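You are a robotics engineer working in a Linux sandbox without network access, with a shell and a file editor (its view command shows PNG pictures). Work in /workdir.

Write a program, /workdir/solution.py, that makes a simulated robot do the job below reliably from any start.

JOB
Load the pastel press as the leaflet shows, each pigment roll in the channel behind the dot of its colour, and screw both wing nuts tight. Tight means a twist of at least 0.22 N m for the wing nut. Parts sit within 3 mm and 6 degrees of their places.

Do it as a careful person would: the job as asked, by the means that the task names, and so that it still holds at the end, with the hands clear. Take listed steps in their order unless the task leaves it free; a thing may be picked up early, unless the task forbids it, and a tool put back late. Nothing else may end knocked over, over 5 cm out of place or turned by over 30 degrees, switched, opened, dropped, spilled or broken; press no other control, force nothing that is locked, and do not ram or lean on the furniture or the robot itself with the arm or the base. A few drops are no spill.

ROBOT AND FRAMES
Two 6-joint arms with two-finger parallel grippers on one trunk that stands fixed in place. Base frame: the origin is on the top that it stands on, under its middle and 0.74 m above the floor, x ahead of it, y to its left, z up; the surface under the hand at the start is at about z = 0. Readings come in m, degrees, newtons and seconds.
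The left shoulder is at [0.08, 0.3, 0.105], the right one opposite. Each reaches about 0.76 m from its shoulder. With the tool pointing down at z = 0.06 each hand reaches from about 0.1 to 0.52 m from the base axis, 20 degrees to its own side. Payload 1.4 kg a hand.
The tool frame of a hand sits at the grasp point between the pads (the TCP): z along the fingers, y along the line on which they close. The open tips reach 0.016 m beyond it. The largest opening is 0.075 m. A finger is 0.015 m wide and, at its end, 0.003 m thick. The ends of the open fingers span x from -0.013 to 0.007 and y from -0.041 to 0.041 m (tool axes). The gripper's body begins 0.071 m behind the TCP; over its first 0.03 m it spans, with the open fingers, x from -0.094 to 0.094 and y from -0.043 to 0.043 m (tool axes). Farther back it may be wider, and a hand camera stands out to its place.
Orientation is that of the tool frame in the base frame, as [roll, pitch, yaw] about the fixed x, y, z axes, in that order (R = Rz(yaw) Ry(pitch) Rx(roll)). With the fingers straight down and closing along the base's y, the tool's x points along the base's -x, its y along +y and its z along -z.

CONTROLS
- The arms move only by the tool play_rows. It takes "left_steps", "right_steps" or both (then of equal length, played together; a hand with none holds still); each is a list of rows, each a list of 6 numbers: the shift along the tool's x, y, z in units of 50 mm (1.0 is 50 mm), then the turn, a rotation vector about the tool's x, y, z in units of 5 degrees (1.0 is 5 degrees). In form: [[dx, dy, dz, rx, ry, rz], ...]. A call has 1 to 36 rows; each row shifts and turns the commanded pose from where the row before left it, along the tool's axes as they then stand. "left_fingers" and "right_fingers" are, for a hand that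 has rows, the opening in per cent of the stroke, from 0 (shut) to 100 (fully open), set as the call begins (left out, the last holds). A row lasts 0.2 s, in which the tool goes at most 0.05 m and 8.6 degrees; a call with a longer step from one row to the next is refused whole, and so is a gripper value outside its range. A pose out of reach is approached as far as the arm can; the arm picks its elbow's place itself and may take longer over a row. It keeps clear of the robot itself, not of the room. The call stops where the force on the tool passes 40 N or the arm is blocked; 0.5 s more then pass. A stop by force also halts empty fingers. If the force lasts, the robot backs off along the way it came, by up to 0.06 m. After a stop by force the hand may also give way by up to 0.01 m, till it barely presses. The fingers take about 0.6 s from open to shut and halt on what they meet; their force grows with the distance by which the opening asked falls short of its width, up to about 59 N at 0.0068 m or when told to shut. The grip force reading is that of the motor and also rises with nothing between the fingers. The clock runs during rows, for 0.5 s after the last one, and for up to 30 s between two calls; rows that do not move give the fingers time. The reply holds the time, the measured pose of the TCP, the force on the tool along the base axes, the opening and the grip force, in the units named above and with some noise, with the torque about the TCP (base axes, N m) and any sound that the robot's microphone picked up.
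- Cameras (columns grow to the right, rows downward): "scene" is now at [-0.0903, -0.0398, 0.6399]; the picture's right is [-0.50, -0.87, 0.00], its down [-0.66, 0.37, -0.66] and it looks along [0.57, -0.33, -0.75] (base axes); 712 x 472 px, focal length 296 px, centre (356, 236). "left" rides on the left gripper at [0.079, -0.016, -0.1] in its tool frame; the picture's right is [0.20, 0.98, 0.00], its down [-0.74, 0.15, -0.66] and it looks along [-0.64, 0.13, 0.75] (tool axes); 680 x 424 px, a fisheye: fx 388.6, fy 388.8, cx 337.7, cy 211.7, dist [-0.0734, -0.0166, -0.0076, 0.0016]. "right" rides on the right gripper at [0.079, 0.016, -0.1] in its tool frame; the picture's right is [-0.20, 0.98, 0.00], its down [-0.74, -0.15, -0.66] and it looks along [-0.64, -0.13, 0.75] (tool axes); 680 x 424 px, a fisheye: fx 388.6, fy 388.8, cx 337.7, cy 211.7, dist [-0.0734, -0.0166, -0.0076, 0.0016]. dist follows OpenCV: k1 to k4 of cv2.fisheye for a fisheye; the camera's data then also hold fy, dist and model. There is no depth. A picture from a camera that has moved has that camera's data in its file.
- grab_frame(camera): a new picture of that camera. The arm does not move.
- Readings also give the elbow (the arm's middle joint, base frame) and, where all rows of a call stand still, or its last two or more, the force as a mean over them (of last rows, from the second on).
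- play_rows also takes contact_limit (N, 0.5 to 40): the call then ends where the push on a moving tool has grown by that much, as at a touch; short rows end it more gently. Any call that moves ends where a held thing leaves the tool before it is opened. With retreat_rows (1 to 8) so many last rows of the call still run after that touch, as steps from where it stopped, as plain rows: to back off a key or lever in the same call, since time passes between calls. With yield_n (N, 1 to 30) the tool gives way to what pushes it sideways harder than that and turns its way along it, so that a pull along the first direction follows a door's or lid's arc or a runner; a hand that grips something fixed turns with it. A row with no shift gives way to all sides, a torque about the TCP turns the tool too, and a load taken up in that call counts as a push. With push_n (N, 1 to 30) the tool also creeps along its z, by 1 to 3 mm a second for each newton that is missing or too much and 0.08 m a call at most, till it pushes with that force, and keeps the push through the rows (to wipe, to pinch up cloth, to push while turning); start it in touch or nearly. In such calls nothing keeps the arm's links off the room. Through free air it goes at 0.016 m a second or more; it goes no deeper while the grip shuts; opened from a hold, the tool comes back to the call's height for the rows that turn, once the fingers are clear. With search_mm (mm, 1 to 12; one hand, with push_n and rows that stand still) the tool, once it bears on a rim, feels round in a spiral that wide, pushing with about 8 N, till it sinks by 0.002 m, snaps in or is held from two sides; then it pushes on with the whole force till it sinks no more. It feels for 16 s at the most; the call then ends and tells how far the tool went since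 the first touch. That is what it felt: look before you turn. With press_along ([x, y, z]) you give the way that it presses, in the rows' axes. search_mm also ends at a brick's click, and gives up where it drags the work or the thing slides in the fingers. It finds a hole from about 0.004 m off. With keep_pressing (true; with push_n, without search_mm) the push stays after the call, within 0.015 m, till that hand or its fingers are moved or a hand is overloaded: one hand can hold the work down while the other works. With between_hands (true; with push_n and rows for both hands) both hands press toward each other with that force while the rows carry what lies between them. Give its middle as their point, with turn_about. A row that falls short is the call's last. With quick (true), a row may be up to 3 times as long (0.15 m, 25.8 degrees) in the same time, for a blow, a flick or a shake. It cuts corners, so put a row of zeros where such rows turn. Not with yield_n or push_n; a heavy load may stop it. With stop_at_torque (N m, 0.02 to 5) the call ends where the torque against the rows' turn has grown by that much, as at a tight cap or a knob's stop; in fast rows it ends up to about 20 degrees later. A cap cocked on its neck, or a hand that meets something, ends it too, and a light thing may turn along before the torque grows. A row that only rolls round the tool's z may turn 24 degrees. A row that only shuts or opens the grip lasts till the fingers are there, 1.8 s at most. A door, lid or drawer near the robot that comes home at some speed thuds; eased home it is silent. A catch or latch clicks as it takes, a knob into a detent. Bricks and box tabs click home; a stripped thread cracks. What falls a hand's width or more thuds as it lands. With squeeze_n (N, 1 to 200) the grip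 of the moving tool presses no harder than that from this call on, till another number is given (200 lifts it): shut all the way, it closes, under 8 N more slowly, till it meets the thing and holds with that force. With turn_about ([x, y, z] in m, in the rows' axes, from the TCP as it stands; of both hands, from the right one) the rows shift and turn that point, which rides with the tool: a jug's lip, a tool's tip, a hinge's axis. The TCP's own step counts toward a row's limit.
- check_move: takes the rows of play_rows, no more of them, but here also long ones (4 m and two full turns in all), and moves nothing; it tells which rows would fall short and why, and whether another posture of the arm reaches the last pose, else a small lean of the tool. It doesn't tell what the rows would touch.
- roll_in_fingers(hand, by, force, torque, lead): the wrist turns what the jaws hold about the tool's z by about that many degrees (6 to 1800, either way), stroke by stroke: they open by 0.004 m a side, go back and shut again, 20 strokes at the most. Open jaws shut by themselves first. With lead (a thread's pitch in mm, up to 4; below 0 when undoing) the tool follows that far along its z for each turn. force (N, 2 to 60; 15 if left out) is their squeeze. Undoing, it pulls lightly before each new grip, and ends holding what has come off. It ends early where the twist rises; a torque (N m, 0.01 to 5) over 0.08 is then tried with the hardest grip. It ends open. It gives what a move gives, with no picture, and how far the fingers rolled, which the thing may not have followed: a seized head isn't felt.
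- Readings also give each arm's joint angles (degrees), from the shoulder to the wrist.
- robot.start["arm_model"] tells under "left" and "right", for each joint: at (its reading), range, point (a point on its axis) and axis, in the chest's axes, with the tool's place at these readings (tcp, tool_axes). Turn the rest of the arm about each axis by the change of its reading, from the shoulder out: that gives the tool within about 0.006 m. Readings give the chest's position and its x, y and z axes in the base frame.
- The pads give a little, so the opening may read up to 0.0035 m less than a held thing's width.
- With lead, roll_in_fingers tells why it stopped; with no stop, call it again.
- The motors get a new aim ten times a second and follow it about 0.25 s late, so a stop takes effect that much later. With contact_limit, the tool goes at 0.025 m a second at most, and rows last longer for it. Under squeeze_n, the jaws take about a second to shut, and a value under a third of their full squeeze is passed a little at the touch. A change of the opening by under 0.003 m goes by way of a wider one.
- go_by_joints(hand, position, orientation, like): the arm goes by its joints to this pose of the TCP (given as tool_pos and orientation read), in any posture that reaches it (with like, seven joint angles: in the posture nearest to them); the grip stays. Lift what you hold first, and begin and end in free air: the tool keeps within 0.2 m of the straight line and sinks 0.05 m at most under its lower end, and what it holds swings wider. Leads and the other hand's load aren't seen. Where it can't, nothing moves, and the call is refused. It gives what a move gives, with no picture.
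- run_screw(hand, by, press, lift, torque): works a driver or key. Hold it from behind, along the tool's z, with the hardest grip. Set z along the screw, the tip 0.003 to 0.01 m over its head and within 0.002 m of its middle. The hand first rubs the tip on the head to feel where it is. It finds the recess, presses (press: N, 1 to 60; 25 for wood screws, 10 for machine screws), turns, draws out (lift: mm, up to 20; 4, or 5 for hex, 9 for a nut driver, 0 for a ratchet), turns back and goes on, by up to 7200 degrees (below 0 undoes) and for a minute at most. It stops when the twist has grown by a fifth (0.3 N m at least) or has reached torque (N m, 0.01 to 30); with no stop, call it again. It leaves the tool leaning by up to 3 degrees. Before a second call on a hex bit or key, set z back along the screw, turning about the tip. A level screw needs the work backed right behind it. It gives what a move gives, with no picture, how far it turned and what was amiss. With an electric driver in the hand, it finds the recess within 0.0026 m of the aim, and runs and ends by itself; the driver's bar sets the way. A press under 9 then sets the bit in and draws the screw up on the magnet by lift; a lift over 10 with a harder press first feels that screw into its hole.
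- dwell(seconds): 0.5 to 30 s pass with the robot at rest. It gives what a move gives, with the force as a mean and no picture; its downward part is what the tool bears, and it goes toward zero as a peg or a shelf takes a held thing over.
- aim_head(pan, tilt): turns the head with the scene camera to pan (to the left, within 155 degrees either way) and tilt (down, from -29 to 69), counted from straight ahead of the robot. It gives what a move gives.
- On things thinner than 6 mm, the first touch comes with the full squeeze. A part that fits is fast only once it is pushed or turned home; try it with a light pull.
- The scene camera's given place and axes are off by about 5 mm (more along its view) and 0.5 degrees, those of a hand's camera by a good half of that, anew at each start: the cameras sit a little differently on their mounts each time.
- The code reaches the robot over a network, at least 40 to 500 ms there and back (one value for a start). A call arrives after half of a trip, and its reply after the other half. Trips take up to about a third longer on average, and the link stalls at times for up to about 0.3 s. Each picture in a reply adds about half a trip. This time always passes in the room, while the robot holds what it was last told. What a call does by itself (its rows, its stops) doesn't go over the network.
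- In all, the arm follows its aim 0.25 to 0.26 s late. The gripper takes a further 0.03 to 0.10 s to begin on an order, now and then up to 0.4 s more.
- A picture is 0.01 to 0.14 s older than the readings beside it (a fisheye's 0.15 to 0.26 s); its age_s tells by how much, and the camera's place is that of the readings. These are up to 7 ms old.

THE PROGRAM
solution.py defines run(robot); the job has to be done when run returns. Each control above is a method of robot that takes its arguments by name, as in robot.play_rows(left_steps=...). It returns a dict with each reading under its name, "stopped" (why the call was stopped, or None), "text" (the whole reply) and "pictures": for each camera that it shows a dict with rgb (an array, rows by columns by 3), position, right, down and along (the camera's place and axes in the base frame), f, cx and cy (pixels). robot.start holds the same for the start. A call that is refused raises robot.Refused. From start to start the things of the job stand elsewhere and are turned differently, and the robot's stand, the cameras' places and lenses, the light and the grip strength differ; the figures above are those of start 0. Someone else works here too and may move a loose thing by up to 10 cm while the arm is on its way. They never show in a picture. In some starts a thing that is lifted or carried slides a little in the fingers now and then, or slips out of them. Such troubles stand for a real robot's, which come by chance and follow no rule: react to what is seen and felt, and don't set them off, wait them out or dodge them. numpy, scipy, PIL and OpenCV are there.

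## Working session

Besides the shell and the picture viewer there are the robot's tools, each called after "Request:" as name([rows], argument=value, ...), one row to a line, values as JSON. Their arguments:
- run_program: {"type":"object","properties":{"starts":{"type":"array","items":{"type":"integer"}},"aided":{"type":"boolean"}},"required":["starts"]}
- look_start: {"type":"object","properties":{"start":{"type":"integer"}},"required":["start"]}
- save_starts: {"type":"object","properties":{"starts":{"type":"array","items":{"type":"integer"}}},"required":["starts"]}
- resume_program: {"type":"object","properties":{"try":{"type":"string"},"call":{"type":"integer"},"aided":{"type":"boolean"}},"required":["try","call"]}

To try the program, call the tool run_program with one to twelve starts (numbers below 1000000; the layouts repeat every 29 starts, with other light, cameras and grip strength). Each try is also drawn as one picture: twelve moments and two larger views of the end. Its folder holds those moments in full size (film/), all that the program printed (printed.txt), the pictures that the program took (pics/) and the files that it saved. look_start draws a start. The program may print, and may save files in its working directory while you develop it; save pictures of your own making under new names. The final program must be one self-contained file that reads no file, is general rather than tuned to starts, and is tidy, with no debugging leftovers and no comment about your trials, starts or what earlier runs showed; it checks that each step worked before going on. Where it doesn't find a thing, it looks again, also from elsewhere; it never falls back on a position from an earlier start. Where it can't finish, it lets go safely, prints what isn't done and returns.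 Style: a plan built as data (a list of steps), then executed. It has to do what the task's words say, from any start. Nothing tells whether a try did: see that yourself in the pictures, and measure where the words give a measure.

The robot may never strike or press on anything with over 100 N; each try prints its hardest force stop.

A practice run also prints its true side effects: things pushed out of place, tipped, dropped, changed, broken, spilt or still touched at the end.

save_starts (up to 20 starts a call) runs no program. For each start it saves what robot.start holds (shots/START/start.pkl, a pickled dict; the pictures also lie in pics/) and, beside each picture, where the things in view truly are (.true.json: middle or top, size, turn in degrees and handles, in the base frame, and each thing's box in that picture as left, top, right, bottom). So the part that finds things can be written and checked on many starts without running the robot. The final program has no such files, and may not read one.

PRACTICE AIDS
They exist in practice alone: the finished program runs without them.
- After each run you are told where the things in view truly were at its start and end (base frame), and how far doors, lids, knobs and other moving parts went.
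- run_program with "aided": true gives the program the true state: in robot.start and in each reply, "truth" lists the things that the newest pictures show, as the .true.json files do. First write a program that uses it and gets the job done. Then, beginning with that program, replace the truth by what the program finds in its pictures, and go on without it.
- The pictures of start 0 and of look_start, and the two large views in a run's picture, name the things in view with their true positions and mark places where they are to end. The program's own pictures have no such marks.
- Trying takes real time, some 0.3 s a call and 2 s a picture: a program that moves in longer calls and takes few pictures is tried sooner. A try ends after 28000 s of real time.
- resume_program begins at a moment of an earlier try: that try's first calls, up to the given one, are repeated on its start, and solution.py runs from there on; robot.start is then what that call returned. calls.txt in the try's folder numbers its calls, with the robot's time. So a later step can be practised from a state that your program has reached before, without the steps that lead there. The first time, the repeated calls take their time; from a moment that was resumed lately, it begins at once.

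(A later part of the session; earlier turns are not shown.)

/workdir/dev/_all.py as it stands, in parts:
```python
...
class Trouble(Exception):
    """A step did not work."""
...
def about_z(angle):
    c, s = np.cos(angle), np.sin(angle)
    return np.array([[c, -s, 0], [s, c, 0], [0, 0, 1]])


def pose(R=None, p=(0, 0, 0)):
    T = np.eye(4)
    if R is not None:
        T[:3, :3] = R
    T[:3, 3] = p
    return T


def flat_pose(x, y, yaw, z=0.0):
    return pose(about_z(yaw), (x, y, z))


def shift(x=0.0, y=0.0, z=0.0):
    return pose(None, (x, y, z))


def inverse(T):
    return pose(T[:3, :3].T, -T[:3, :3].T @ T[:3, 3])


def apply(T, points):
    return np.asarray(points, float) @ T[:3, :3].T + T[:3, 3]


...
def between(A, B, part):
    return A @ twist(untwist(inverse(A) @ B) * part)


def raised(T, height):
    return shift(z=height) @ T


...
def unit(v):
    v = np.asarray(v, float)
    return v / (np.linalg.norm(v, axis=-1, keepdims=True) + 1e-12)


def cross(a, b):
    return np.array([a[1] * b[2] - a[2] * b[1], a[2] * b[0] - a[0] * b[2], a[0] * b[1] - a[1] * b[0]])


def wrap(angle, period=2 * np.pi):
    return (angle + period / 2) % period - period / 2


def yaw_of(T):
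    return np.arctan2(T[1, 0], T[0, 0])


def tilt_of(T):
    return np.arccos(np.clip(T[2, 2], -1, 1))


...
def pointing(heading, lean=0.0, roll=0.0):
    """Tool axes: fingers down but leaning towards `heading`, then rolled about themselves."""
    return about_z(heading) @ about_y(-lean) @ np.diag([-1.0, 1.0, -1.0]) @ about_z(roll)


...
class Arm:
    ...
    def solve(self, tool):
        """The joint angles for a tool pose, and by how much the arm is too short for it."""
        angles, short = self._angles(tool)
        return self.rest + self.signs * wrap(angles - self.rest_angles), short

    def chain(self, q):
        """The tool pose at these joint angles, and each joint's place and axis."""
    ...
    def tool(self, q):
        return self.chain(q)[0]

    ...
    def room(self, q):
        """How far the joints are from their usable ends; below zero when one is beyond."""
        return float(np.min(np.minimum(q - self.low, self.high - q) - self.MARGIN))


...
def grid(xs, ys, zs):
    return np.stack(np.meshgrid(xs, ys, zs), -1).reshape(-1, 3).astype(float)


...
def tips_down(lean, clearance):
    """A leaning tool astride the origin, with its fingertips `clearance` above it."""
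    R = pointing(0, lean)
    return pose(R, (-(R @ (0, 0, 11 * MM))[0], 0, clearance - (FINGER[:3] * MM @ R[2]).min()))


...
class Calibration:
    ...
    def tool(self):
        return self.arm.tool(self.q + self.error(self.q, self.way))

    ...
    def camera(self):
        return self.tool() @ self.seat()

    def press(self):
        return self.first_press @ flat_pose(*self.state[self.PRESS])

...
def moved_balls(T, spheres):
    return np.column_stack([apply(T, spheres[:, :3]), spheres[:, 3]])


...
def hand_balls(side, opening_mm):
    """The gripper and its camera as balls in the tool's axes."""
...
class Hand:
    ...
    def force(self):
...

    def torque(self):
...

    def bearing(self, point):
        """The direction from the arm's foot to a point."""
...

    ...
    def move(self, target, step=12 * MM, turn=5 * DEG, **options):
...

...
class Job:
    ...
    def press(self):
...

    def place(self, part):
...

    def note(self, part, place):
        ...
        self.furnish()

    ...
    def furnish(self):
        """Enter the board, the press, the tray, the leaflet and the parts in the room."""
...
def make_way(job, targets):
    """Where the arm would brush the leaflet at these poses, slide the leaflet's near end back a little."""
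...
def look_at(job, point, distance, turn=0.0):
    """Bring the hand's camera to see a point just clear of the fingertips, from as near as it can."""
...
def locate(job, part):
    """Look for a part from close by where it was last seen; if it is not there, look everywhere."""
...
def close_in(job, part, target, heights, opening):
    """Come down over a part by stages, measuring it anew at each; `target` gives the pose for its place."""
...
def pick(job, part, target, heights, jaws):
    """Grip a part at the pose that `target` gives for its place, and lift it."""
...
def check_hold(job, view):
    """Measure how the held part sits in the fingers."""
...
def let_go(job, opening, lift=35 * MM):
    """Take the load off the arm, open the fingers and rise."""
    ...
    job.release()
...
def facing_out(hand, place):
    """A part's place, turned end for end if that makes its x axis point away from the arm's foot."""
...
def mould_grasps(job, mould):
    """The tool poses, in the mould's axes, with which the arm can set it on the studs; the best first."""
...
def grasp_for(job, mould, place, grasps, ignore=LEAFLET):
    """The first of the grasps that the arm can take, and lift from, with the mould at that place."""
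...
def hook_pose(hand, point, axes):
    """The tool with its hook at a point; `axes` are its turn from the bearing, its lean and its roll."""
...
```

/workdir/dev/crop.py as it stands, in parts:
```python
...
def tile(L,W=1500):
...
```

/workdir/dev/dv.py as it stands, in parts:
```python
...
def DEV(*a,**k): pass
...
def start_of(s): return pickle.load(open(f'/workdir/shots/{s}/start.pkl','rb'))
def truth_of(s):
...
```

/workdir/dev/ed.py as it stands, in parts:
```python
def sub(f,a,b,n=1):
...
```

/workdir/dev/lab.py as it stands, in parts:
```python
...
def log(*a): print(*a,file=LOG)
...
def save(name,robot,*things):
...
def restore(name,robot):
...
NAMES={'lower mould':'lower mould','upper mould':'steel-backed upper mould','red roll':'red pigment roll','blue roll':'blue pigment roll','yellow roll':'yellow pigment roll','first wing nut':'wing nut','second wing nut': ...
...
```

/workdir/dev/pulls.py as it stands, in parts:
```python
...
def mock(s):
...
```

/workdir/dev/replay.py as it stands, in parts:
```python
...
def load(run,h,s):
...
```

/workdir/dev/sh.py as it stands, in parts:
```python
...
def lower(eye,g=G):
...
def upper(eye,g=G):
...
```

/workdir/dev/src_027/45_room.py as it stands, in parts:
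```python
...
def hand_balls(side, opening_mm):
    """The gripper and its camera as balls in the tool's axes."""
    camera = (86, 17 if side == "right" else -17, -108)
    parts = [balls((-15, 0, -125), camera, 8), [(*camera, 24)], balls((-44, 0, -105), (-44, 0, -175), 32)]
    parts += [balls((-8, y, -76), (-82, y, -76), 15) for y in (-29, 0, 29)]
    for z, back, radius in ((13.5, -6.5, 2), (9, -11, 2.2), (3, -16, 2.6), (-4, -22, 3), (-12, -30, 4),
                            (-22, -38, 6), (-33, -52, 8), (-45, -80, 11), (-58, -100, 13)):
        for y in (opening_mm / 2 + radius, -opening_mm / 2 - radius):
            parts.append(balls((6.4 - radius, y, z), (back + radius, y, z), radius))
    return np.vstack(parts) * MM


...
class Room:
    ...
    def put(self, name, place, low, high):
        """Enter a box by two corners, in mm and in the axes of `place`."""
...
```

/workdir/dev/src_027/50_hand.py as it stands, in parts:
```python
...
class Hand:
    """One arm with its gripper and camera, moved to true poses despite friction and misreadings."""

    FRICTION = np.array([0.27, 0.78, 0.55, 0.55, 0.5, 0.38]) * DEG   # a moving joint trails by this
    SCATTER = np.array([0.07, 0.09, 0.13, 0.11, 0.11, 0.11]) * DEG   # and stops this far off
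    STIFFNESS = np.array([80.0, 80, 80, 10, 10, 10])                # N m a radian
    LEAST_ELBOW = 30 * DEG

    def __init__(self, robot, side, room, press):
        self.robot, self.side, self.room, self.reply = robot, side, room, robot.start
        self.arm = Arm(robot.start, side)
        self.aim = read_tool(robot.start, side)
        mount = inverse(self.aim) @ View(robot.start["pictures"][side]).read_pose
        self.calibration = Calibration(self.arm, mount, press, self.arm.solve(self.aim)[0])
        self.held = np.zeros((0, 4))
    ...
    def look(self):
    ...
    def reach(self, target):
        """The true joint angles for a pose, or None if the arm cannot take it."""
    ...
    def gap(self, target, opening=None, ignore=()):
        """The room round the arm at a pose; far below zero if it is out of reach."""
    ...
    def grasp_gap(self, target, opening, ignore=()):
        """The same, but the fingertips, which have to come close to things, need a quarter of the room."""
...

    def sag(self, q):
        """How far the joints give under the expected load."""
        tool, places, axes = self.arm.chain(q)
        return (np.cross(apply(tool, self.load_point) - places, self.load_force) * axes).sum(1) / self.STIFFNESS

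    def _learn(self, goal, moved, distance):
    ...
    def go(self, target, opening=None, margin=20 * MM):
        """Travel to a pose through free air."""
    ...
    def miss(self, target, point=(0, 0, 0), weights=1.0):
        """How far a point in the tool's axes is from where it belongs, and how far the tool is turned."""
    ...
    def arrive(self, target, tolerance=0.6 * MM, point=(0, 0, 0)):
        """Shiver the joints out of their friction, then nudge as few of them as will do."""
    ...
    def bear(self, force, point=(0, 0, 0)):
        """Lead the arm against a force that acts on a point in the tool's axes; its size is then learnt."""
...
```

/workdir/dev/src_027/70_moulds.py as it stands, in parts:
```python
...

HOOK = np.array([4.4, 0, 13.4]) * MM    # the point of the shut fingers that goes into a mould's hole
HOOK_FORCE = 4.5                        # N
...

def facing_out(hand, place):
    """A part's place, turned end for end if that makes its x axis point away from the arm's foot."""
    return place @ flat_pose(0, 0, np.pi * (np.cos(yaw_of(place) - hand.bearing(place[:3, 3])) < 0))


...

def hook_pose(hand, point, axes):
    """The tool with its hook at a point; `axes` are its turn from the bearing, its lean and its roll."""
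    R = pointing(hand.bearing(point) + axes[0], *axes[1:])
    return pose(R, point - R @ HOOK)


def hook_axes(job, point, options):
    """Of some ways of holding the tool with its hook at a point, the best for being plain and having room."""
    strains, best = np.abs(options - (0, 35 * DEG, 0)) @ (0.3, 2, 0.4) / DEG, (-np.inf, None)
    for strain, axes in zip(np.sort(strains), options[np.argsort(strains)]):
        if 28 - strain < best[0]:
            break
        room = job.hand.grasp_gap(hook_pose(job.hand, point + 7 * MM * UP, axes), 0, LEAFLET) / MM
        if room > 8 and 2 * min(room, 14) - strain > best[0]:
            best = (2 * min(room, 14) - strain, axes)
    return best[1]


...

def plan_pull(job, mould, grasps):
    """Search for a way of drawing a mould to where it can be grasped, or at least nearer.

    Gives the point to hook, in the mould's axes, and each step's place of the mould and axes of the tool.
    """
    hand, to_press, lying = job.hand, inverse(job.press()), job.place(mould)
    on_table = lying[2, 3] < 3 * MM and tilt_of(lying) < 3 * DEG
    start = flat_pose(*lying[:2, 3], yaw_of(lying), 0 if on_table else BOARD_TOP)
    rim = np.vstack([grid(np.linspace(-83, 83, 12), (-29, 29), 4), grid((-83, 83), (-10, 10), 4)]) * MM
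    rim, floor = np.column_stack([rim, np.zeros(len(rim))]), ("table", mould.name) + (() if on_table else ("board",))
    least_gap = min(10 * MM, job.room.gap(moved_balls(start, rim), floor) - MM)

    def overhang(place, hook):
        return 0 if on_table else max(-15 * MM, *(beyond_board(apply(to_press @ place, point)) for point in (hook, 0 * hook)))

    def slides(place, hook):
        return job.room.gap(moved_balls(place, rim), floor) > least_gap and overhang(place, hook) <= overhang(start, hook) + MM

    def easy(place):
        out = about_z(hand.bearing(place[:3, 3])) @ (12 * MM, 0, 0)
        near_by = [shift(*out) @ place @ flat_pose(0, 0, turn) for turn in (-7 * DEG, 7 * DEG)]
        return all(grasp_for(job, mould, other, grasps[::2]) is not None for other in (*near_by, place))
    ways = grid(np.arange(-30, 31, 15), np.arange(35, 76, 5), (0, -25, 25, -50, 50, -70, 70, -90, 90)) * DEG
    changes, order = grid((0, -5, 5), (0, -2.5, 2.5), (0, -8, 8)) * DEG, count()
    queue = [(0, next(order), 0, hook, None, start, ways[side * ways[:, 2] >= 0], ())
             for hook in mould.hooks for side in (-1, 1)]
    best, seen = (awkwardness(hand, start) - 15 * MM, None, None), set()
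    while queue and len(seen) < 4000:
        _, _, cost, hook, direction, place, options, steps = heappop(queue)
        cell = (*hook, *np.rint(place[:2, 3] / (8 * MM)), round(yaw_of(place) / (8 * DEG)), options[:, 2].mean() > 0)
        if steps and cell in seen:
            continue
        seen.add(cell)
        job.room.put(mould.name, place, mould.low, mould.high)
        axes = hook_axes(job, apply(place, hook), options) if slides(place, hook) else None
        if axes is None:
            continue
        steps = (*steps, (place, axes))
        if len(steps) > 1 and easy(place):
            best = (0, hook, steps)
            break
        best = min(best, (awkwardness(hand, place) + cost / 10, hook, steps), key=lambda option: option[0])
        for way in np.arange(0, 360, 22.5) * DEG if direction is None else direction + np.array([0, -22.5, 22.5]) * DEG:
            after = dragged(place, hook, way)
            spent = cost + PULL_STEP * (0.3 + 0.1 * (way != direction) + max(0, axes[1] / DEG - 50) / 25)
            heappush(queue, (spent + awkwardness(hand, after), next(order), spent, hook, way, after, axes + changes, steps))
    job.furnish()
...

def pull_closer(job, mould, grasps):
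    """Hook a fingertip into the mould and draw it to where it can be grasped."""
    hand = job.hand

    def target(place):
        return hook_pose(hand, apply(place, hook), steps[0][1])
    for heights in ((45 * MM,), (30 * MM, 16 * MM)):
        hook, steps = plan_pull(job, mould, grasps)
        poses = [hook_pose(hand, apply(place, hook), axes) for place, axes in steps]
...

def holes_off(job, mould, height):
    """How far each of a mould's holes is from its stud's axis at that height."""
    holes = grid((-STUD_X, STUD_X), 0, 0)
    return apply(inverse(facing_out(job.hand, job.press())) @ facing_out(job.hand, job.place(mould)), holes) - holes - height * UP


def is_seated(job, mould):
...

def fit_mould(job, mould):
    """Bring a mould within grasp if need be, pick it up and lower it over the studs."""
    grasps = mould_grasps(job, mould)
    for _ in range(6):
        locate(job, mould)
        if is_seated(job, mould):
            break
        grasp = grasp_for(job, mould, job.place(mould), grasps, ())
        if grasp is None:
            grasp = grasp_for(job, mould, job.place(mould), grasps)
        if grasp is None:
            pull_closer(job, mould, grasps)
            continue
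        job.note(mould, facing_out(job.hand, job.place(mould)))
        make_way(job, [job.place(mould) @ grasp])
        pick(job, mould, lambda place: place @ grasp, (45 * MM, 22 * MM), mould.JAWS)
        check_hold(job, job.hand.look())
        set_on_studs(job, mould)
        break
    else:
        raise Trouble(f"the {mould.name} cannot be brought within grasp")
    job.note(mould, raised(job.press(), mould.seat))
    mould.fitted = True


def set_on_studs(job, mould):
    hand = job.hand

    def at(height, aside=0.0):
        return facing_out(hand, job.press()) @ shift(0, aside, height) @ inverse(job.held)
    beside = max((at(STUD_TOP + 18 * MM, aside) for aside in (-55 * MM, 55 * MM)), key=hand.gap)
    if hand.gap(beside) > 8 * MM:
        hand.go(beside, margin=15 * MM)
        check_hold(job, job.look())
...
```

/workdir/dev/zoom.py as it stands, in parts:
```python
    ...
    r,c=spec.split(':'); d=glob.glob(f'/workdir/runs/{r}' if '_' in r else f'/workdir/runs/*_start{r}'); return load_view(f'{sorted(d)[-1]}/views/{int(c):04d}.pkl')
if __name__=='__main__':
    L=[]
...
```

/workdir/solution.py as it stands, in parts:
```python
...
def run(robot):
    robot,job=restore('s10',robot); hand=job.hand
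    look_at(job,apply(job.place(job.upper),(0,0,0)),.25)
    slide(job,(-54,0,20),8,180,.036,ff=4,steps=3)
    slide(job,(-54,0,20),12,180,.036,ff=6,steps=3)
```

```bash
cd /workdir; cat $(ls -d runs/* | tail -1)/log.txt
```

```text
143   fix share 0.00 n 0 by=[0. 0. 0. 0. 0. 0.]
   text 145 the right upper arm leant on something, up to 5 N
   STOP 148 stopped in row 8 (right hand): the arm was blocked (upper arm on something outside); the commanded pose is now the measured one
Traceback (most recent call last):
  File "/workdir/dev/lab.py", line 67, in run
    try: f(robot)
         ~^^^^^^^
  File "solution.py", line 26, in run
    slide(job,(-54,0,20),8,180,.036,ff=4,steps=3)
    ~~~~~^^^^^^^^^^^^^^^^^^^^^^^^^^^^^^^^^^^^^^^^
  File "solution.py", line 12, in slide
    hand.bear(N*UP,tip); hand.run([hand.arm.solve(T)[0]]*3,free=False)
                         ~~~~~~~~^^^^^^^^^^^^^^^^^^^^^^^^^^^^^^^^^^^^^
  File "/workdir/dev/_all.py", line 1215, in run
    self._play(commands + [commands[-1]] * 2 + [rest + 0.2 * push * self.FRICTION], **options)
    ~~~~~~~~~~^^^^^^^^^^^^^^^^^^^^^^^^^^^^^^^^^^^^^^^^^^^^^^^^^^^^^^^^^^^^^^^^^^^^^^^^^^^^^^^^
  File "/workdir/dev/_all.py", line 1198, in _play
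    self._take(self.robot.play_rows(**{self.side + "_steps": rows[first:first + 36]}, **options))
    ~~~~~~~~~~^^^^^^^^^^^^^^^^^^^^^^^^^^^^^^^^^^^^^^^^^^^^^^^^^^^^^^^^^^^^^^^^^^^^^^^^^^^^^^^^^^^
  File "/workdir/dev/_all.py", line 1182, in _take
    raise Stop(reply["stopped"].split(";")[0])
dv.Stop: stopped in row 8 (right hand): the arm was blocked (upper arm on something outside)
```

```bash
cd /workdir; python - <<'E'
s=open('solution.py').read()
s=s.replace("    look_at(job,apply(job.place(job.upper),(0,0,0)),.25)\n","""    job.note(job.upper,facing_out(hand,job.place(job.upper)))
    make_way(job,[hook_pose(hand,apply(job.place(job.upper),(-.054,0,.02)),np.array([h,65,-70])*DEG) for h in (0,15)])
    look_at(job,apply(job.place(job.upper),(0,0,0)),.25); save('x1',job.robot,job)
""")
open('solution.py','w').write(s)
E
```

```text
(no output)
```

Request:
resume_program(try="027_start187", call=141, aided=true)

```text
start 187: the program ran to its end; ended at 380 s after 18 calls; force stops 0; side effects: none; picture: runs/032_start187/film.png
truly, at the start (base frame, m): lower mould middle [0.645, -0.492, 0.019], turned 112.0 degrees; steel-backed upper mould middle [0.734, -0.618, 0.02], turned 52.0 degrees; blue pigment roll middle [0.313, -0.168, 0.026], turned 135.0 degrees; yellow pigment roll middle [0.274, -0.129, 0.026], turned 135.0 degrees; red pigment roll middle [0.374, -0.295, 0.018], turned 116.0 degrees; wing nut middle [0.422, -0.115, 0.023], turned 135.0 degrees; wing nut middle [0.375, -0.069, 0.023], turned -81.0 degrees; press work board middle [0.521, -0.327, 0.011], turned 135.0 degrees; press bed middle [0.525, -0.323, 0.042], turned 135.0 degrees; leaflet middle [0.286, -0.531, 0.133], turned 136.0 degrees
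truly, at the end (base frame, m): lower mould middle [0.521, -0.328, 0.033], turned 135.0 degrees; steel-backed upper mould middle [0.734, -0.618, 0.02], turned 52.0 degrees; blue pigment roll middle [0.546, -0.352, 0.042], turned 135.0 degrees; yellow pigment roll middle [0.522, -0.327, 0.042], turned 135.0 degrees; red pigment roll middle [0.498, -0.303, 0.042], turned 135.0 degrees; wing nut middle [0.422, -0.115, 0.023], turned 135.0 degrees; wing nut middle [0.375, -0.069, 0.023], turned -81.0 degrees; press bed middle [0.525, -0.323, 0.042], turned 135.0 degrees; press work board middle [0.521, -0.327, 0.011], turned 135.0 degrees; leaflet middle [0.273, -0.553, 0.133], turned 142.0 degrees
FAILED Stop stopped in row 8 (right hand): the arm was blocked (hand on something outside)
```

```bash
cd /workdir; cat $(ls -d runs/* | tail -1)/log.txt | cut -c1-200
```

```text
141 push options=[  17. -998.   17. -998.   16. -999.   16. -999.   17. -998.   17. -998.   16. -999.   16. -999.]
145 pushed share 0.88 n 30 gap=-0.003 moved=0.016
148 pushed share 0.85 n 30 gap=0.004 moved=0.02
151 pushed share 0.89 n 28 gap=0.012 moved=0.026
154   fix share 0.00 n 0 by=[0. 0. 0. 0. 0. 0.]
CHECKPOINT x1 154
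   STOP 159 stopped in row 8 (right hand): the arm was blocked (hand on something outside); the commanded pose is now the measured one
Traceback (most recent call last):
  File "/workdir/dev/lab.py", line 67, in run
    try: f(robot)
         ~^^^^^^^
  File "solution.py", line 28, in run
    slide(job,(-54,0,20),8,180,.036,ff=4,steps=3)
    ~~~~~^^^^^^^^^^^^^^^^^^^^^^^^^^^^^^^^^^^^^^^^
  File "solution.py", line 12, in slide
    hand.bear(N*UP,tip); hand.run([hand.arm.solve(T)[0]]*3,free=False)
                         ~~~~~~~~^^^^^^^^^^^^^^^^^^^^^^^^^^^^^^^^^^^^^
  File "/workdir/dev/_all.py", line 1215, in run
    self._play(commands + [commands[-1]] * 2 + [rest + 0.2 * push * self.FRICTION], **options)
    ~~~~~~~~~~^^^^^^^^^^^^^^^^^^^^^^^^^^^^^^^^^^^^^^^^^^^^^^^^^^^^^^^^^^^^^^^^^^^^^^^^^^^^^^^^
  File "/workdir/dev/_all.py", line 1198, in _play
    self._take(self.robot.play_rows(**{self.side + "_steps": rows[first:first + 36]}, **options))
    ~~~~~~~~~~^^^^^^^^^^^^^^^^^^^^^^^^^^^^^^^^^^^^^^^^^^^^^^^^^^^^^^^^^^^^^^^^^^^^^^^^^^^^^^^^^^^
  File "/workdir/dev/_all.py", line 1182, in _take
    raise Stop(reply["stopped"].split(";")[0])
dv.Stop: stopped in row 8 (right hand): the arm was blocked (hand on something outside)
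```

```bash
cd /workdir/runs/032_start187; tail -4 calls.txt | cut -c1-1200; ls . dbg film; grep -h "blocked" ../*/log.txt | cut -c1-130 | sed 's/STOP [0-9]*//' | sort | uniq -c | sort -rn | head
```

```text
156 372.8 s play_rows
157 375.1 s play_rows
158 377.2 s play_rows
159 380.0 s play_rows
.:
calls.txt
dbg
film
film.png
log.txt
pics
printed.txt
solution.py
views

dbg:
0145pushed.jpg
0148pushed.jpg
0151pushed.jpg
0155.jpg

film:
00_338s.png
01_338s.png
02_350s.png
03_350s.png
04_353s.png
05_353s.png
06_357s.png
07_357s.png
08_377s.png
09_377s.png
10_380s.png
11_380s.png
      1 dv.Stop: stopped in row 8 (right hand): the arm was blocked (upper arm on something outside)
      1 dv.Stop: stopped in row 8 (right hand): the arm was blocked (hand on something outside)
      1 dv.Stop: stopped in row 6 (right hand): the arm was blocked (hand on something outside)
      1 86 TROUBLE why=set the lower mould on the studs: stopped in row 11 (right hand): the arm was blocked (hand on something outside)
      1    text 86 stopped in row 11 (right hand): the arm was blocked (hand on something outside); the commanded pose is now the measured
      1    text 5 stopped in row 9 (right hand): the arm was blocked; the commanded pose is now the measured one
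      1     stopped in row 9 (right hand): the arm was blocked; the commanded pose is now the measured one
      1     stopped in row 8 (right hand): the arm was blocked (upper arm on something outside); the commanded pose is now the mea
      1     stopped in row 8 (right hand): the arm was blocked (hand on something outside); the commanded pose is now the measured
      1     stopped in row 6 (right hand): the arm was blocked (hand on something outside); the commanded pose is now the measured
```

View /workdir/runs/032_start187/film.png

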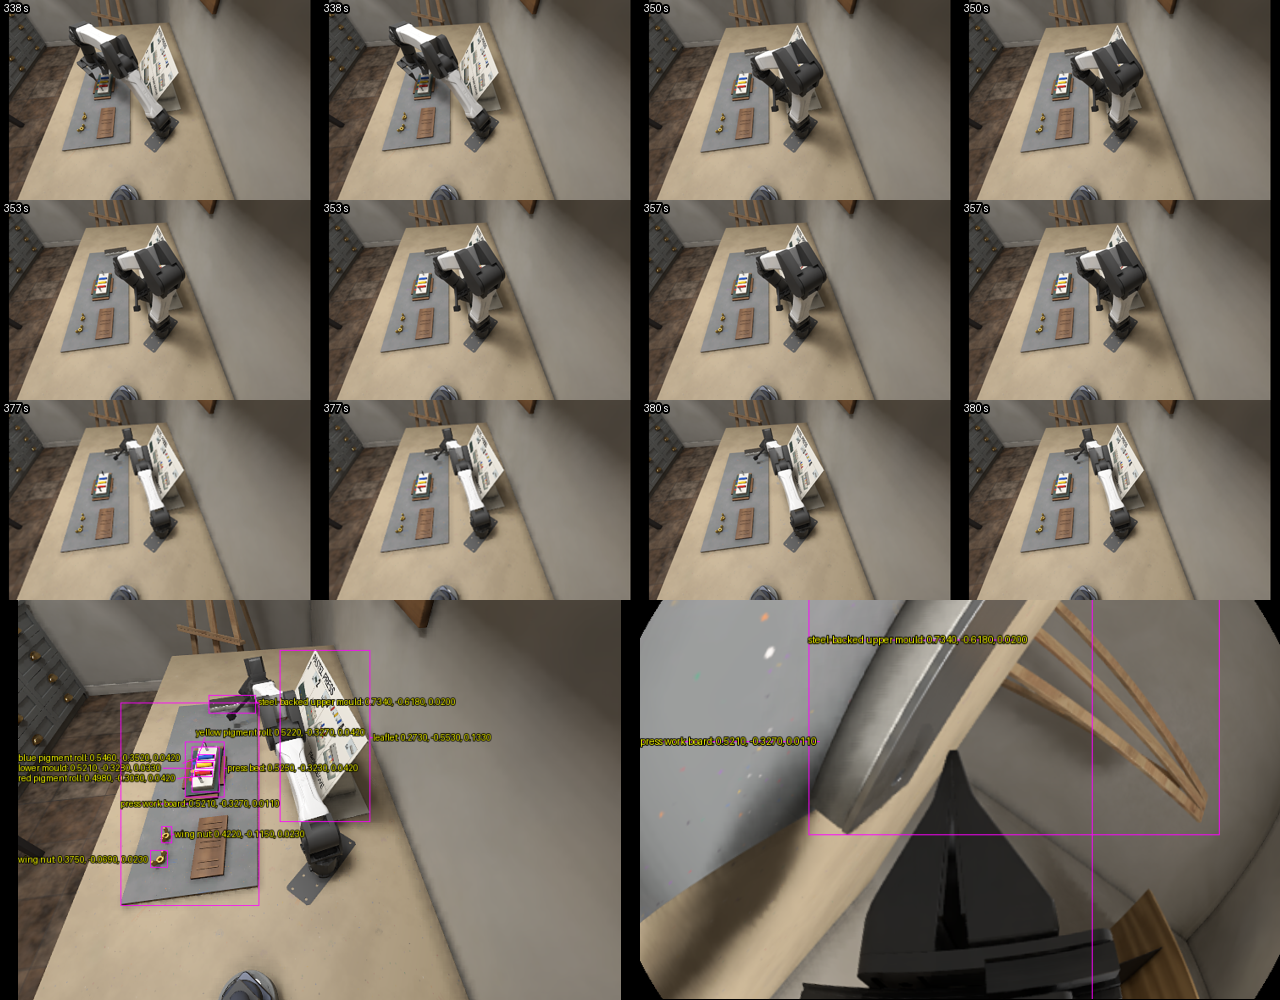

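```bash
cd /workdir; cp solution.py dev/exp_slide.py; cat > solution.py <<'E'
import sys; sys.path.insert(0,'/workdir/dev')
from lab import *
TIP=np.vstack([FINGER[:3],FINGER[:3]*(1,-1,1)])*MM
def touch(job,L,roll=0):
    hand=job.hand
    cam=apply(job.press(),(-.17,.06,.01)); h=hand.bearing(cam)
    R=pointing(h,L*DEG,roll*DEG); B=hand_balls(hand.side,0); low=(B[:,:3]@R[2]-B[:,3]).min()
    p=cam+about_z(h)@(.10,0,0); T=pose(R,(p[0],p[1],.01-low))
    hand.go(raised(T,.015),0,.008); hand.move(raised(T,-.035),.003,free=False); t=hand.tool()
    for k in (0,):
        b=moved_balls(t,B); i=(b[:,2]-b[:,3]).argmin()
        log('L',L,'roll',roll,'lean now',round(180-tilt_of(t)/DEG,1),'tip z',round(apply(t,TIP)[:,2].min()/MM,1),'lowest ball',(B[i]/MM).round(),'its bottom',round((b[i,2]-b[i,3])/MM,1),'cam z',round(hand.calibration.camera()[2,3]/MM,1),'F',hand.force(),'T',hand.torque())
    hand.move(raised(T,.03),.008)
@guarded
def run(robot):
    robot,job=restore('x1',robot); hand=job.hand
    for L,roll in ((45,0),(55,0),(62,0),(70,0),(70,-45),(75,-90)):
        try: touch(job,L,roll)
        except Trouble as e: log(L,roll,e)
E
```

```text
(no output)
```

Request:
resume_program(try="032_start187", call=154, aided=true)

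```text
start 187: the program ran to its end; ended at 420 s after 15 calls; force stops 0; side effects: none; picture: runs/033_start187/film.png
truly, at the start (base frame, m): lower mould middle [0.645, -0.492, 0.019], turned 112.0 degrees; steel-backed upper mould middle [0.734, -0.618, 0.02], turned 52.0 degrees; blue pigment roll middle [0.313, -0.168, 0.026], turned 135.0 degrees; yellow pigment roll middle [0.274, -0.129, 0.026], turned 135.0 degrees; red pigment roll middle [0.374, -0.295, 0.018], turned 116.0 degrees; wing nut middle [0.422, -0.115, 0.023], turned 135.0 degrees; wing nut middle [0.375, -0.069, 0.023], turned -81.0 degrees; press work board middle [0.521, -0.327, 0.011], turned 135.0 degrees; press bed middle [0.525, -0.323, 0.042], turned 135.0 degrees; leaflet middle [0.286, -0.531, 0.133], turned 136.0 degrees
truly, at the end (base frame, m): lower mould middle [0.521, -0.328, 0.033], turned 135.0 degrees; steel-backed upper mould middle [0.734, -0.618, 0.02], turned 52.0 degrees; blue pigment roll middle [0.546, -0.352, 0.042], turned 135.0 degrees; yellow pigment roll middle [0.522, -0.328, 0.042], turned 135.0 degrees; red pigment roll middle [0.498, -0.303, 0.042], turned 135.0 degrees; wing nut middle [0.422, -0.115, 0.023], turned 135.0 degrees; wing nut middle [0.376, -0.069, 0.023], turned -81.0 degrees; press bed middle [0.525, -0.323, 0.042], turned 135.0 degrees; press work board middle [0.521, -0.327, 0.011], turned 135.0 degrees; leaflet middle [0.273, -0.553, 0.133], turned 142.0 degrees
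```

```bash
cd /workdir; cat $(ls -d runs/* | tail -1)/log.txt | cut -c1-250
```

```text
45 0 a pose is out of reach
L 55 roll 0 lean now 55.1 tip z 14.8 lowest ball [  86.   17. -108.   24.] its bottom -3.8 cam z 20.2 F [-1.2  0.6  7.8] T [ 0.46  1.2  -0.02]
L 62 roll 0 lean now 62.3 tip z 34.5 lowest ball [  86.   17. -108.   24.] its bottom -2.6 cam z 22.7 F [-1.8  0.3  8.5] T [0.49 1.23 0.13]
L 70 roll 0 lean now 70.4 tip z 55.6 lowest ball [  86.   17. -108.   24.] its bottom -1.8 cam z 24.9 F [-5.7  1.6  8.4] T [0.66 1.58 0.17]
L 70 roll -45 lean now 71.3 tip z 44.1 lowest ball [  86.   17. -108.   24.] its bottom -2.4 cam z 23.1 F [-4.5  3.   4.6] T [ 0.16  0.91 -0.29]
L 75 roll -90 lean now 79.8 tip z 28.3 lowest ball [ -8.  29. -76.  15.] its bottom 3.8 cam z 34.0 F [-0.7  0.   2.9] T [ 0.26  0.12 -0.1 ]
```

```bash
cd /workdir; PYTHONPATH=dev python - <<'E'
from ed import sub
sub('45_room.py',"[(*camera, 24)]","[(*camera, 17)]")
sub('50_hand.py',"LEAST_ELBOW = 30 * DEG","LEAST_ELBOW = 20 * DEG")
E
cat > /tmp/pinch.py <<'E'
import sys; sys.path.insert(0,'/workdir/dev')
from pulls import *
dv.DEV=lambda *a,**k:None
def best_pinch(job,m):
    hand=job.hand; P=facing_out(hand,job.place(m)); G=mould_grasps(job,m)
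    if grasp_for(job,m,P,G) is not None: return 'direct'.ljust(38)
    best=(-99,)
    for ask in (0,-11,11,-22,22):
      for inn,depth,L in grid((5,12,25),(6,10,14),np.arange(30,61,2.5)):
        along=-83+inn+29*abs(np.tan(ask*DEG))
        R=pointing(0,L*DEG); T=P@flat_pose(along*MM,0,ask*DEG,m.height-depth*MM)@pose(R,-R@(.0064,0,.0155))
        if hand.reach(raised(T,.01)) is None: continue
        g=hand.grasp_gap(T,OPEN,LEAFLET+(m.name,))
        best=max(best,(min(g,.008)/MM*2-abs(ask)/5+inn/8+depth/3-L/100,g/MM,inn,depth,L,ask))
    return ('none' if best[0]==-99 else 'gap %3.0f in %2.0f dp %2.0f L %2.0f ask %3.0f'%best[1:]).ljust(38)
for s in range(29):
    job=mock(s); line=f'{s:2d} '+best_pinch(job,job.lower)+'| '+best_pinch(job,job.upper)
    job.note(job.lower,raised(job.press(),job.lower.seat)); job.room.put('rolls',job.press(),(-43,-23,34),(43,23,50))
    print(line+'| '+best_pinch(job,job.upper))
E
cd dev; time python /tmp/pinch.py
```

```text
 0 gap -13 in  5 dp 14 L 60 ask  22      | none                                  | none                                  
 1 none                                  | direct                                | direct                                
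 2 none                                  | direct                                | direct                                
 3 direct                                | direct                                | direct                                
 4 gap  19 in 25 dp 14 L 42 ask -11      | direct                                | direct                                
 5 gap  -6 in 12 dp  6 L 58 ask  22      | direct                                | direct                                
 6 none                                  | direct                                | direct                                
 7 gap  19 in 25 dp 14 L 30 ask  11      | direct                                | direct                                
 8 direct                                | direct                                | direct                                
 9 direct                                | gap   2 in 12 dp  6 L 50 ask   0      | gap  -4 in  5 dp  6 L 52 ask -11      
10 none                                  | gap   7 in 25 dp 14 L 50 ask  11      | gap   7 in 25 dp 14 L 50 ask  11      
11 gap  21 in 25 dp 14 L 42 ask   0      | none                                  | none                                  
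12 gap   9 in 25 dp 10 L 50 ask   0      | direct                                | direct                                
13 gap  17 in 25 dp 14 L 40 ask   0      | none                                  | none                                  
14 none                                  | direct                                | direct                                
15 none                                  | none                                  | none                                  
16 none                                  | gap   5 in  5 dp 10 L 52 ask  22      | gap   5 in  5 dp 10 L 52 ask  22      
17 direct                                | gap  13 in 25 dp 14 L 45 ask   0      | gap  13 in 25 dp 14 L 45 ask   0      
18 gap   6 in  5 dp  6 L 48 ask -22      | gap   9 in 25 dp 10 L 55 ask -22      | gap   9 in 25 dp 10 L 55 ask -22      
19 gap  22 in 25 dp 14 L 48 ask   0      | gap   7 in  5 dp 14 L 50 ask -22      | gap   7 in  5 dp 14 L 50 ask -22      
20 none                                  | direct                                | direct                                
21 gap  -7 in 12 dp  6 L 50 ask  22      | gap  27 in 25 dp 14 L 38 ask  11      | gap  27 in 25 dp 14 L 38 ask  11      
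22 direct                                | direct                                | direct                                
23 gap  11 in 25 dp 14 L 40 ask   0      | direct                                | direct                                
24 direct                                | gap   0 in 12 dp  6 L 55 ask -11      | gap   0 in 12 dp  6 L 55 ask -11      
25 gap  19 in 25 dp 14 L 42 ask   0      | none                                  | none                                  
26 none                                  | gap  26 in 25 dp 14 L 42 ask   0      | gap  26 in 25 dp 14 L 42 ask   0      
27 direct                                | direct                                | direct                                
28 direct                                | gap   7 in 25 dp 14 L 50 ask -11      | gap   7 in 25 dp 14 L 50 ask -11      
real	0m18.291s
user	0m17.125s
sys	0m0.309s
```

```bash
cd /workdir; PYTHONPATH=dev python - <<'E'
from ed import sub
f='src/70_moulds.py'; s=open(f).read()
a=s.index('HOOK = np.array'); b=s.index('def facing_out')
s=s[:a]+'''SHUT_TIP = np.vstack([FINGER, FINGER * (1, -1, 1)])[[0, 2, 3, 5, 6, 8, 9, 11]] * MM
MOULD_RIM = np.vstack([grid(np.linspace(-83, 83, 12), (-29, 29), 4, 0), grid((-83, 83), (-10, 10), 4, 0)]) * MM
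PULL_STEP = 10 * MM


'''+s[b:]
a=s.index('def hook_pose'); b=s.index('def hook_axes')
s=s[:a]+'''def end_pinch(job, mould, place, least_gap=2 * MM):
    """The firmest grip on a mould's near end that the arm can take with the mould at that place."""
    hand, place = job.hand, facing_out(job.hand, place)
    further = shift(*about_z(hand.bearing(place[:3, 3])) @ (3 * MM, 0, 15 * MM))
    for inward, depth in ((25, 13), (12, 10), (7, 7)):
        for askew in np.array([0, -11, 11, -22, 22]) * DEG:
            astride = flat_pose((inward - 83 + 29 * abs(np.tan(askew))) * MM, 0, askew, mould.height - depth * MM)
            grasps = [astride @ tips_down(lean, 0) for lean in np.arange(30, 58, 2.5) * DEG]
            if hand.reach(further @ place @ grasps[-1]) is not None:
                grasp = next(grasp for grasp in grasps if hand.reach(further @ place @ grasp) is not None)
                if hand.grasp_gap(place @ grasp, OPEN, LEAFLET + (mould.name,)) > least_gap:
                    return grasp


def handy_place(job, mould, pinch, grasps):
    """A free place on the board where a pinched mould can be set down and then grasped properly."""
    hand, options = job.hand, []
    for point in apply(job.press(), grid(np.arange(-340, 341, 20), np.arange(-120, 121, 20), BOARD_TOP / MM) * MM):
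        out = np.linalg.norm(point[:2] - hand.arm.foot)
        for turn in np.arange(-45, 46, 15) * DEG if 0.4 < out < 0.66 else ():
            place = flat_pose(*point[:2], hand.bearing(point) + turn, BOARD_TOP)
            room = job.room.gap(moved_balls(place, MOULD_RIM), ("table", "board", mould.name))
            way = np.linalg.norm(point - job.place(mould)[:3, 3])
            if room > 10 * MM:
                options.append((min(room, 25 * MM) - 0.05 * way - 0.01 * abs(turn) - 0.2 * max(0, out - 0.58), len(options), place))
    for ignore in ((), LEAFLET):
        for _, _, place in sorted(options, reverse=True):
            if (hand.gap(raised(place, 2 * MM) @ pinch, OPEN, ignore + (mould.name,)) > 0
                    and surely(hand, place, lambda near: grasp_for(job, mould, near, grasps[::2], ignore))):
                return place
    raise Trouble(f"there is no room for the {mould.name}")


def surely(hand, place, grip_at):
    """Whether there is a grip also if the mould comes to lie a little farther out and turned."""
    out = shift(*about_z(hand.bearing(place[:3, 3])) @ (10 * MM, 0, 0))
    near_by = [out @ place @ flat_pose(0, 0, turn) for turn in (-7 * DEG, 7 * DEG)]
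    return all(grip_at(near) is not None for near in (*near_by, place))


def carry_closer(job, mould, pinch, grasps):
    """Take a mould by its near end and set it down within easy reach."""
    hand, place = job.hand, handy_place(job, mould, pinch, grasps)
    make_way(job, [job.place(mould) @ pinch, place @ pinch])
    DEV(job, None, "carry plan", lean=180 - tilt_of(pinch) / DEG, at=pinch[:3, 3] / MM, askew=wrap(yaw_of(pinch), np.pi) / DEG, to=place[:2, 3])
    pick(job, mould, lambda lying: lying @ pinch, (40 * MM, 20 * MM), mould.JAWS)
    target = place @ inverse(job.held)
    hand.go(raised(target, 35 * MM), margin=25 * MM)
    DEV(job, hand.look(), "carried", [(mould.shape, job.place(mould))])
    hand.move(raised(target, -2 * MM), 4 * MM, free=False)
    let_go(job, OPEN)
    job.note(mould, place)


@cache
def hook_point(lean, roll):
    """The point in the tool's axes that is in the middle of a hole's mouth when a corner of the shut fingers is in it."""
    R = pointing(0, lean, roll)
    corners = SHUT_TIP @ R.T
    heights = corners[:, 2] - corners[:, 2].min() - 2.5 * MM
    low, high = np.nonzero((heights[:, None] < 0) & (heights > 0))
    section = corners[low] + (corners[high] - corners[low]) * (heights[low] / (heights[low] - heights[high]))[:, None]
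    middle, _ = cv2.minEnclosingCircle((section[:, :2] / MM).astype(np.float32))
    return R.T @ (*np.multiply(middle, MM), section[0, 2])


def hook_pose(hand, point, axes):
    """The tool with its hook at a point; `axes` are its turn from the bearing, its lean and its roll."""
    R = pointing(hand.bearing(point) + axes[0], *axes[1:])
    return pose(R, point - R @ hook_point(*axes[1:].round(3)))


'''+s[b:]
a=s.index('    rim = np.vstack([grid(np.linspace'); b=s.index('    def overhang')
s=s[:a]+'''    floor = ("table", mould.name) + (() if on_table else ("board",))
    least_gap = min(10 * MM, job.room.gap(moved_balls(start, MOULD_RIM), floor) - MM)

'''+s[b:]
s=s.replace("moved_balls(place, rim)","moved_balls(place, MOULD_RIM)")
a=s.index('    def easy(place)'); b=s.index('    changes, order')
s=s[:a]+'''    def grip_at(place):
        return end_pinch(job, mould, place, 5 * MM)
    ways = grid(np.arange(-30, 31, 15), np.arange(30, 76, 5), (0, -20, 20, -35, 35, -50, 50, -65, 65, -80, 80)) * DEG
'''+s[b:]
s=s.replace("if len(steps) > 1 and easy(place):","if len(steps) > 2 and surely(hand, place, grip_at):")
s=s.replace("def plan_pull(job, mould, grasps):","def plan_pull(job, mould):")
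a=s.index('def pull_closer'); b=s.index('def holes_off')
s=s[:a]+'''def pull_closer(job, mould):
    """Hook a fingertip into the mould and draw it a little way; a longer pull would work the tip out of a hole."""
    hand = job.hand

    def target(place):
        return hook_pose(hand, apply(place, hook), steps[0][1])
    for heights in ((45 * MM,), (30 * MM, 16 * MM)):
        hook, steps = plan_pull(job, mould)
        in_hole = hook[1] == 0
        steps = steps[:5 if in_hole else 9]
        points = np.array([apply(place, hook) for place, _ in steps])
        make_way(job, [hook_pose(hand, point, axes) for point, (_, axes) in zip(points, steps)][::2])
        close_in(job, mould, target, heights, 0)
    points += apply(job.place(mould), hook) - points[0]
    poses = [hook_pose(hand, point, axes) for point, (_, axes) in zip(points, steps)]
    tip, ahead = apply(inverse(poses[0]), points[0]), unit(poses[0][:3, 2] * (1, 1, 0))
    hand.arrive(raised(poses[0], 8 * MM), 0.8 * MM, tip)
    DEV(job, None, "over hole", miss=hand.miss(raised(poses[0], 8 * MM), tip))
    hand.move(poses[0], 2 * MM, free=False)
    press = 4.5 if in_hole else 3.0
    hand.bear(press * UP, tip)
    hand.run([hand.arm.solve(shift(*depth * MM * ahead) @ poses[0])[0] for depth in (1, 2, 3, 4)], free=False)
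    DEV(job, hand.look(), "hooked", [(mould.shape, job.place(mould))], miss=hand.miss(poses[0], tip), F=hand.force())
    path = []
    for before, after, way in zip(poses, poses[1:], unit(np.diff(points, axis=0) * (1, 1, 0))):
        for part in (0.25, 0.5, 0.75, 1):
            q = hand.arm.solve(between(before, after, part))[0]
            drag = 0.6 * (press + 5 * mould.mass) * min(1, (len(path) + 1) / 6)
            path.append(q + hand.give(q, drag * way, tip))
    job.note(mould, steps[-1][0])
    hand.run(path, free=False)
    DEV(job, hand.look(), "pulled", [(mould.shape, job.place(mould))], way=(points[-1] - points[0]) / MM, miss=hand.miss(poses[-1], tip), F=hand.force())
    let_go(job, 0)


'''+s[b:]
a=s.index('def fit_mould'); b=s.index('def set_on_studs')
s=s[:a]+'''def within_grasp(job, mould):
    """Pull and carry a mould till it can be grasped as the press needs; gives that grasp."""
    grasps = mould_grasps(job, mould)
    for _ in range(12):
        job.note(mould, facing_out(job.hand, job.place(mould)))
        for ignore in ((), LEAFLET):
            grasp = grasp_for(job, mould, job.place(mould), grasps, ignore)
            if grasp is not None:
                return grasp
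        pinch = end_pinch(job, mould, job.place(mould))
        if pinch is None:
            pull_closer(job, mould)
        else:
            carry_closer(job, mould, pinch, grasps)
        locate(job, mould)
    raise Trouble(f"the {mould.name} cannot be brought within grasp")


def fit_mould(job, mould):
    """Pick up a mould and lower it over the studs."""
    locate(job, mould)
    if not is_seated(job, mould):
        grasp = within_grasp(job, mould)
        make_way(job, [job.place(mould) @ grasp])
        pick(job, mould, lambda place: place @ grasp, (45 * MM, 22 * MM), mould.JAWS)
        check_hold(job, job.hand.look())
        set_on_studs(job, mould)
    job.note(mould, raised(job.press(), mould.seat))
    mould.fitted = True


'''+s[b:]
open(f,'w').write(s)
sub('50_hand.py','''    def sag(self, q):
        """How far the joints give under the expected load."""
        tool, places, axes = self.arm.chain(q)
        return (np.cross(apply(tool, self.load_point) - places, self.load_force) * axes).sum(1) / self.STIFFNESS
''','''    def give(self, q, force, point):
        """How far the joints give under a force on a point in the tool's axes."""
        tool, places, axes = self.arm.chain(q)
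        return (np.cross(apply(tool, point) - places, force) * axes).sum(1) / self.STIFFNESS

    def sag(self, q):
        return self.give(q, self.load_force, self.load_point)
''')
E
grep -n "def grid" -A4 src/35_scene.py
cat > dev/pulls.py <<'E'
from lab import *
def mock(s):
    st=start_of(s); T=truth_of(s); b=[t for t in T if t['name']=='press work board']
    b=b[0] if b else dict(centre=[.45,-.257,.011],yaw=135)
    class R: start=st; n=0; truth={}
    job=Job(R); press=flat_pose(*b['centre'][:2],b['yaw']*DEG); job.hand=Hand(R,'left' if press[1,3]>0 else 'right',job.room,press)
    k=0
    for t in T:
        P=flat_pose(*t['centre'][:2],t['yaw']*DEG,t['centre'][2])
        if t['name']=='leaflet': job.leaflet=job.first_leaflet=inverse(press)@flat_pose(*t['centre'][:2],t['yaw']*DEG)@shift(0,-.0965)
        for p in job.parts:
            if NAMES[p.name]==t['name'] and p.spot is None: p.spot=inverse(press)@P@shift(*-p.middle); break
    job.furnish(); return job
if __name__=='__main__':
  dv.DEV=lambda *a,**k:None
  ims=[]
  for s in eval(sys.argv[1]):
    job=mock(s); hand=job.hand; foot=hand.arm.foot; im=np.full((310,310,3),255,np.uint8); k=500; c=apply(job.press(),(-.11,0,0))
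    def px(p): return (int(155-(p[1]-c[1])*k),int(155-(p[0]-c[0])*k))
    def box(P,a,b,col,w=1): cv2.polylines(im,[np.array([px(p) for p in apply(P,[(-a,-b,0),(a,-b,0),(a,b,0),(-a,b,0)])])],True,col,w,cv2.LINE_AA)
    for r in (.5,.6,.7): cv2.circle(im,px(foot),int(r*k),(200,200,200),1)
    box(job.press(),.38,.15,(0,0,0)); box(job.press()@shift(0,-.006),.111,.061,(0,0,0)); line=f'{s:2d}'
    NL=lambda:[x for x in job.room.boxes if x not in LEAFLET]
    for m,col in ((job.lower,(0,160,0)),(job.upper,(160,0,160))):
        t0=time.time(); G=mould_grasps(job,m); box(job.place(m),.083,.029,col,2); line+=f' | {m.name[:1].upper()}:'
        for n in range(9):
            job.note(m,facing_out(hand,job.place(m))); g=grasp_for(job,m,job.place(m),G)
            if g is not None: line+=f" grasp"; break
            try:
                p=end_pinch(job,m,job.place(m))
                if p is not None:
                    line+=f" pinch L{180-tilt_of(p)/DEG:.0f} sh{hand.gap(job.place(m)@p,OPEN,NL())/MM:.0f}"; place=handy_place(job,m,p,G); job.note(m,place); box(place,.083,.029,(0,140,255)); continue
                hook,st=plan_pull(job,m); N=len(st)-1; st=st[:5 if hook[1]==0 else 9]; axes=st[0][1]; place=st[-1][0]; poses=[hook_pose(hand,apply(p,hook),a) for p,a in st]
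            except Trouble as e: line+=' '+str(e); break
            line+=f" {'H' if hook[1]==0 else 'C'}{N}({','.join(str(round(x)) for x in axes/DEG)})"; job.note(m,place); box(place,.083,.029,col); cv2.polylines(im,[np.array([px(apply(p,hook)) for p,_ in st])],False,(0,0,255),1,cv2.LINE_AA)
        line+=f' [{time.time()-t0:.0f}s]'; job.note(m,raised(job.press(),m.seat))
        for r,x in zip(job.rolls,(-1,0,1)): job.note(r,job.press()@shift(x*CHANNEL_PITCH,0,.042))
    print(line,flush=True); cv2.putText(im,str(s),(5,20),0,.7,(0,0,0),2); ims.append(im)
  cv2.imwrite(sys.argv[2],tile(ims,1900))
E
cd dev; (timeout 550 python pulls.py 'range(0,15)' ../v/a.png > /tmp/p1.txt 2>&1 & timeout 550 python pulls.py 'range(15,29)' ../v/b.png > /tmp/p2.txt 2>&1; wait); cat /tmp/p1.txt /tmp/p2.txt
```

```text
3:def grid(xs, ys, zs):
4-    return np.stack(np.meshgrid(xs, ys, zs), -1).reshape(-1, 3).astype(float)
5-
6-
7-def board_outline(eye):
Traceback (most recent call last):
  File "/workdir/dev/pulls.py", line 1, in <module>
    from lab import *
  File "/workdir/dev/lab.py", line 2, in <module>
    import dv
  File "/workdir/dev/dv.py", line 6, in <module>
    exec(compile(source(),'/workdir/dev/_all.py','exec'))
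    ~~~~^^^^^^^^^^^^^^^^^^^^^^^^^^^^^^^^^^^^^^^^^^^^^^^^^
  File "/workdir/dev/_all.py", line 1665, in <module>
TypeError: grid() takes 3 positional arguments but 4 were given
Traceback (most recent call last):
  File "/workdir/dev/pulls.py", line 1, in <module>
    from lab import *
  File "/workdir/dev/lab.py", line 2, in <module>
    import dv
  File "/workdir/dev/dv.py", line 6, in <module>
    exec(compile(source(),'/workdir/dev/_all.py','exec'))
    ~~~~^^^^^^^^^^^^^^^^^^^^^^^^^^^^^^^^^^^^^^^^^^^^^^^^^
  File "/workdir/dev/_all.py", line 1665, in <module>
TypeError: grid() takes 3 positional arguments but 4 were given
```

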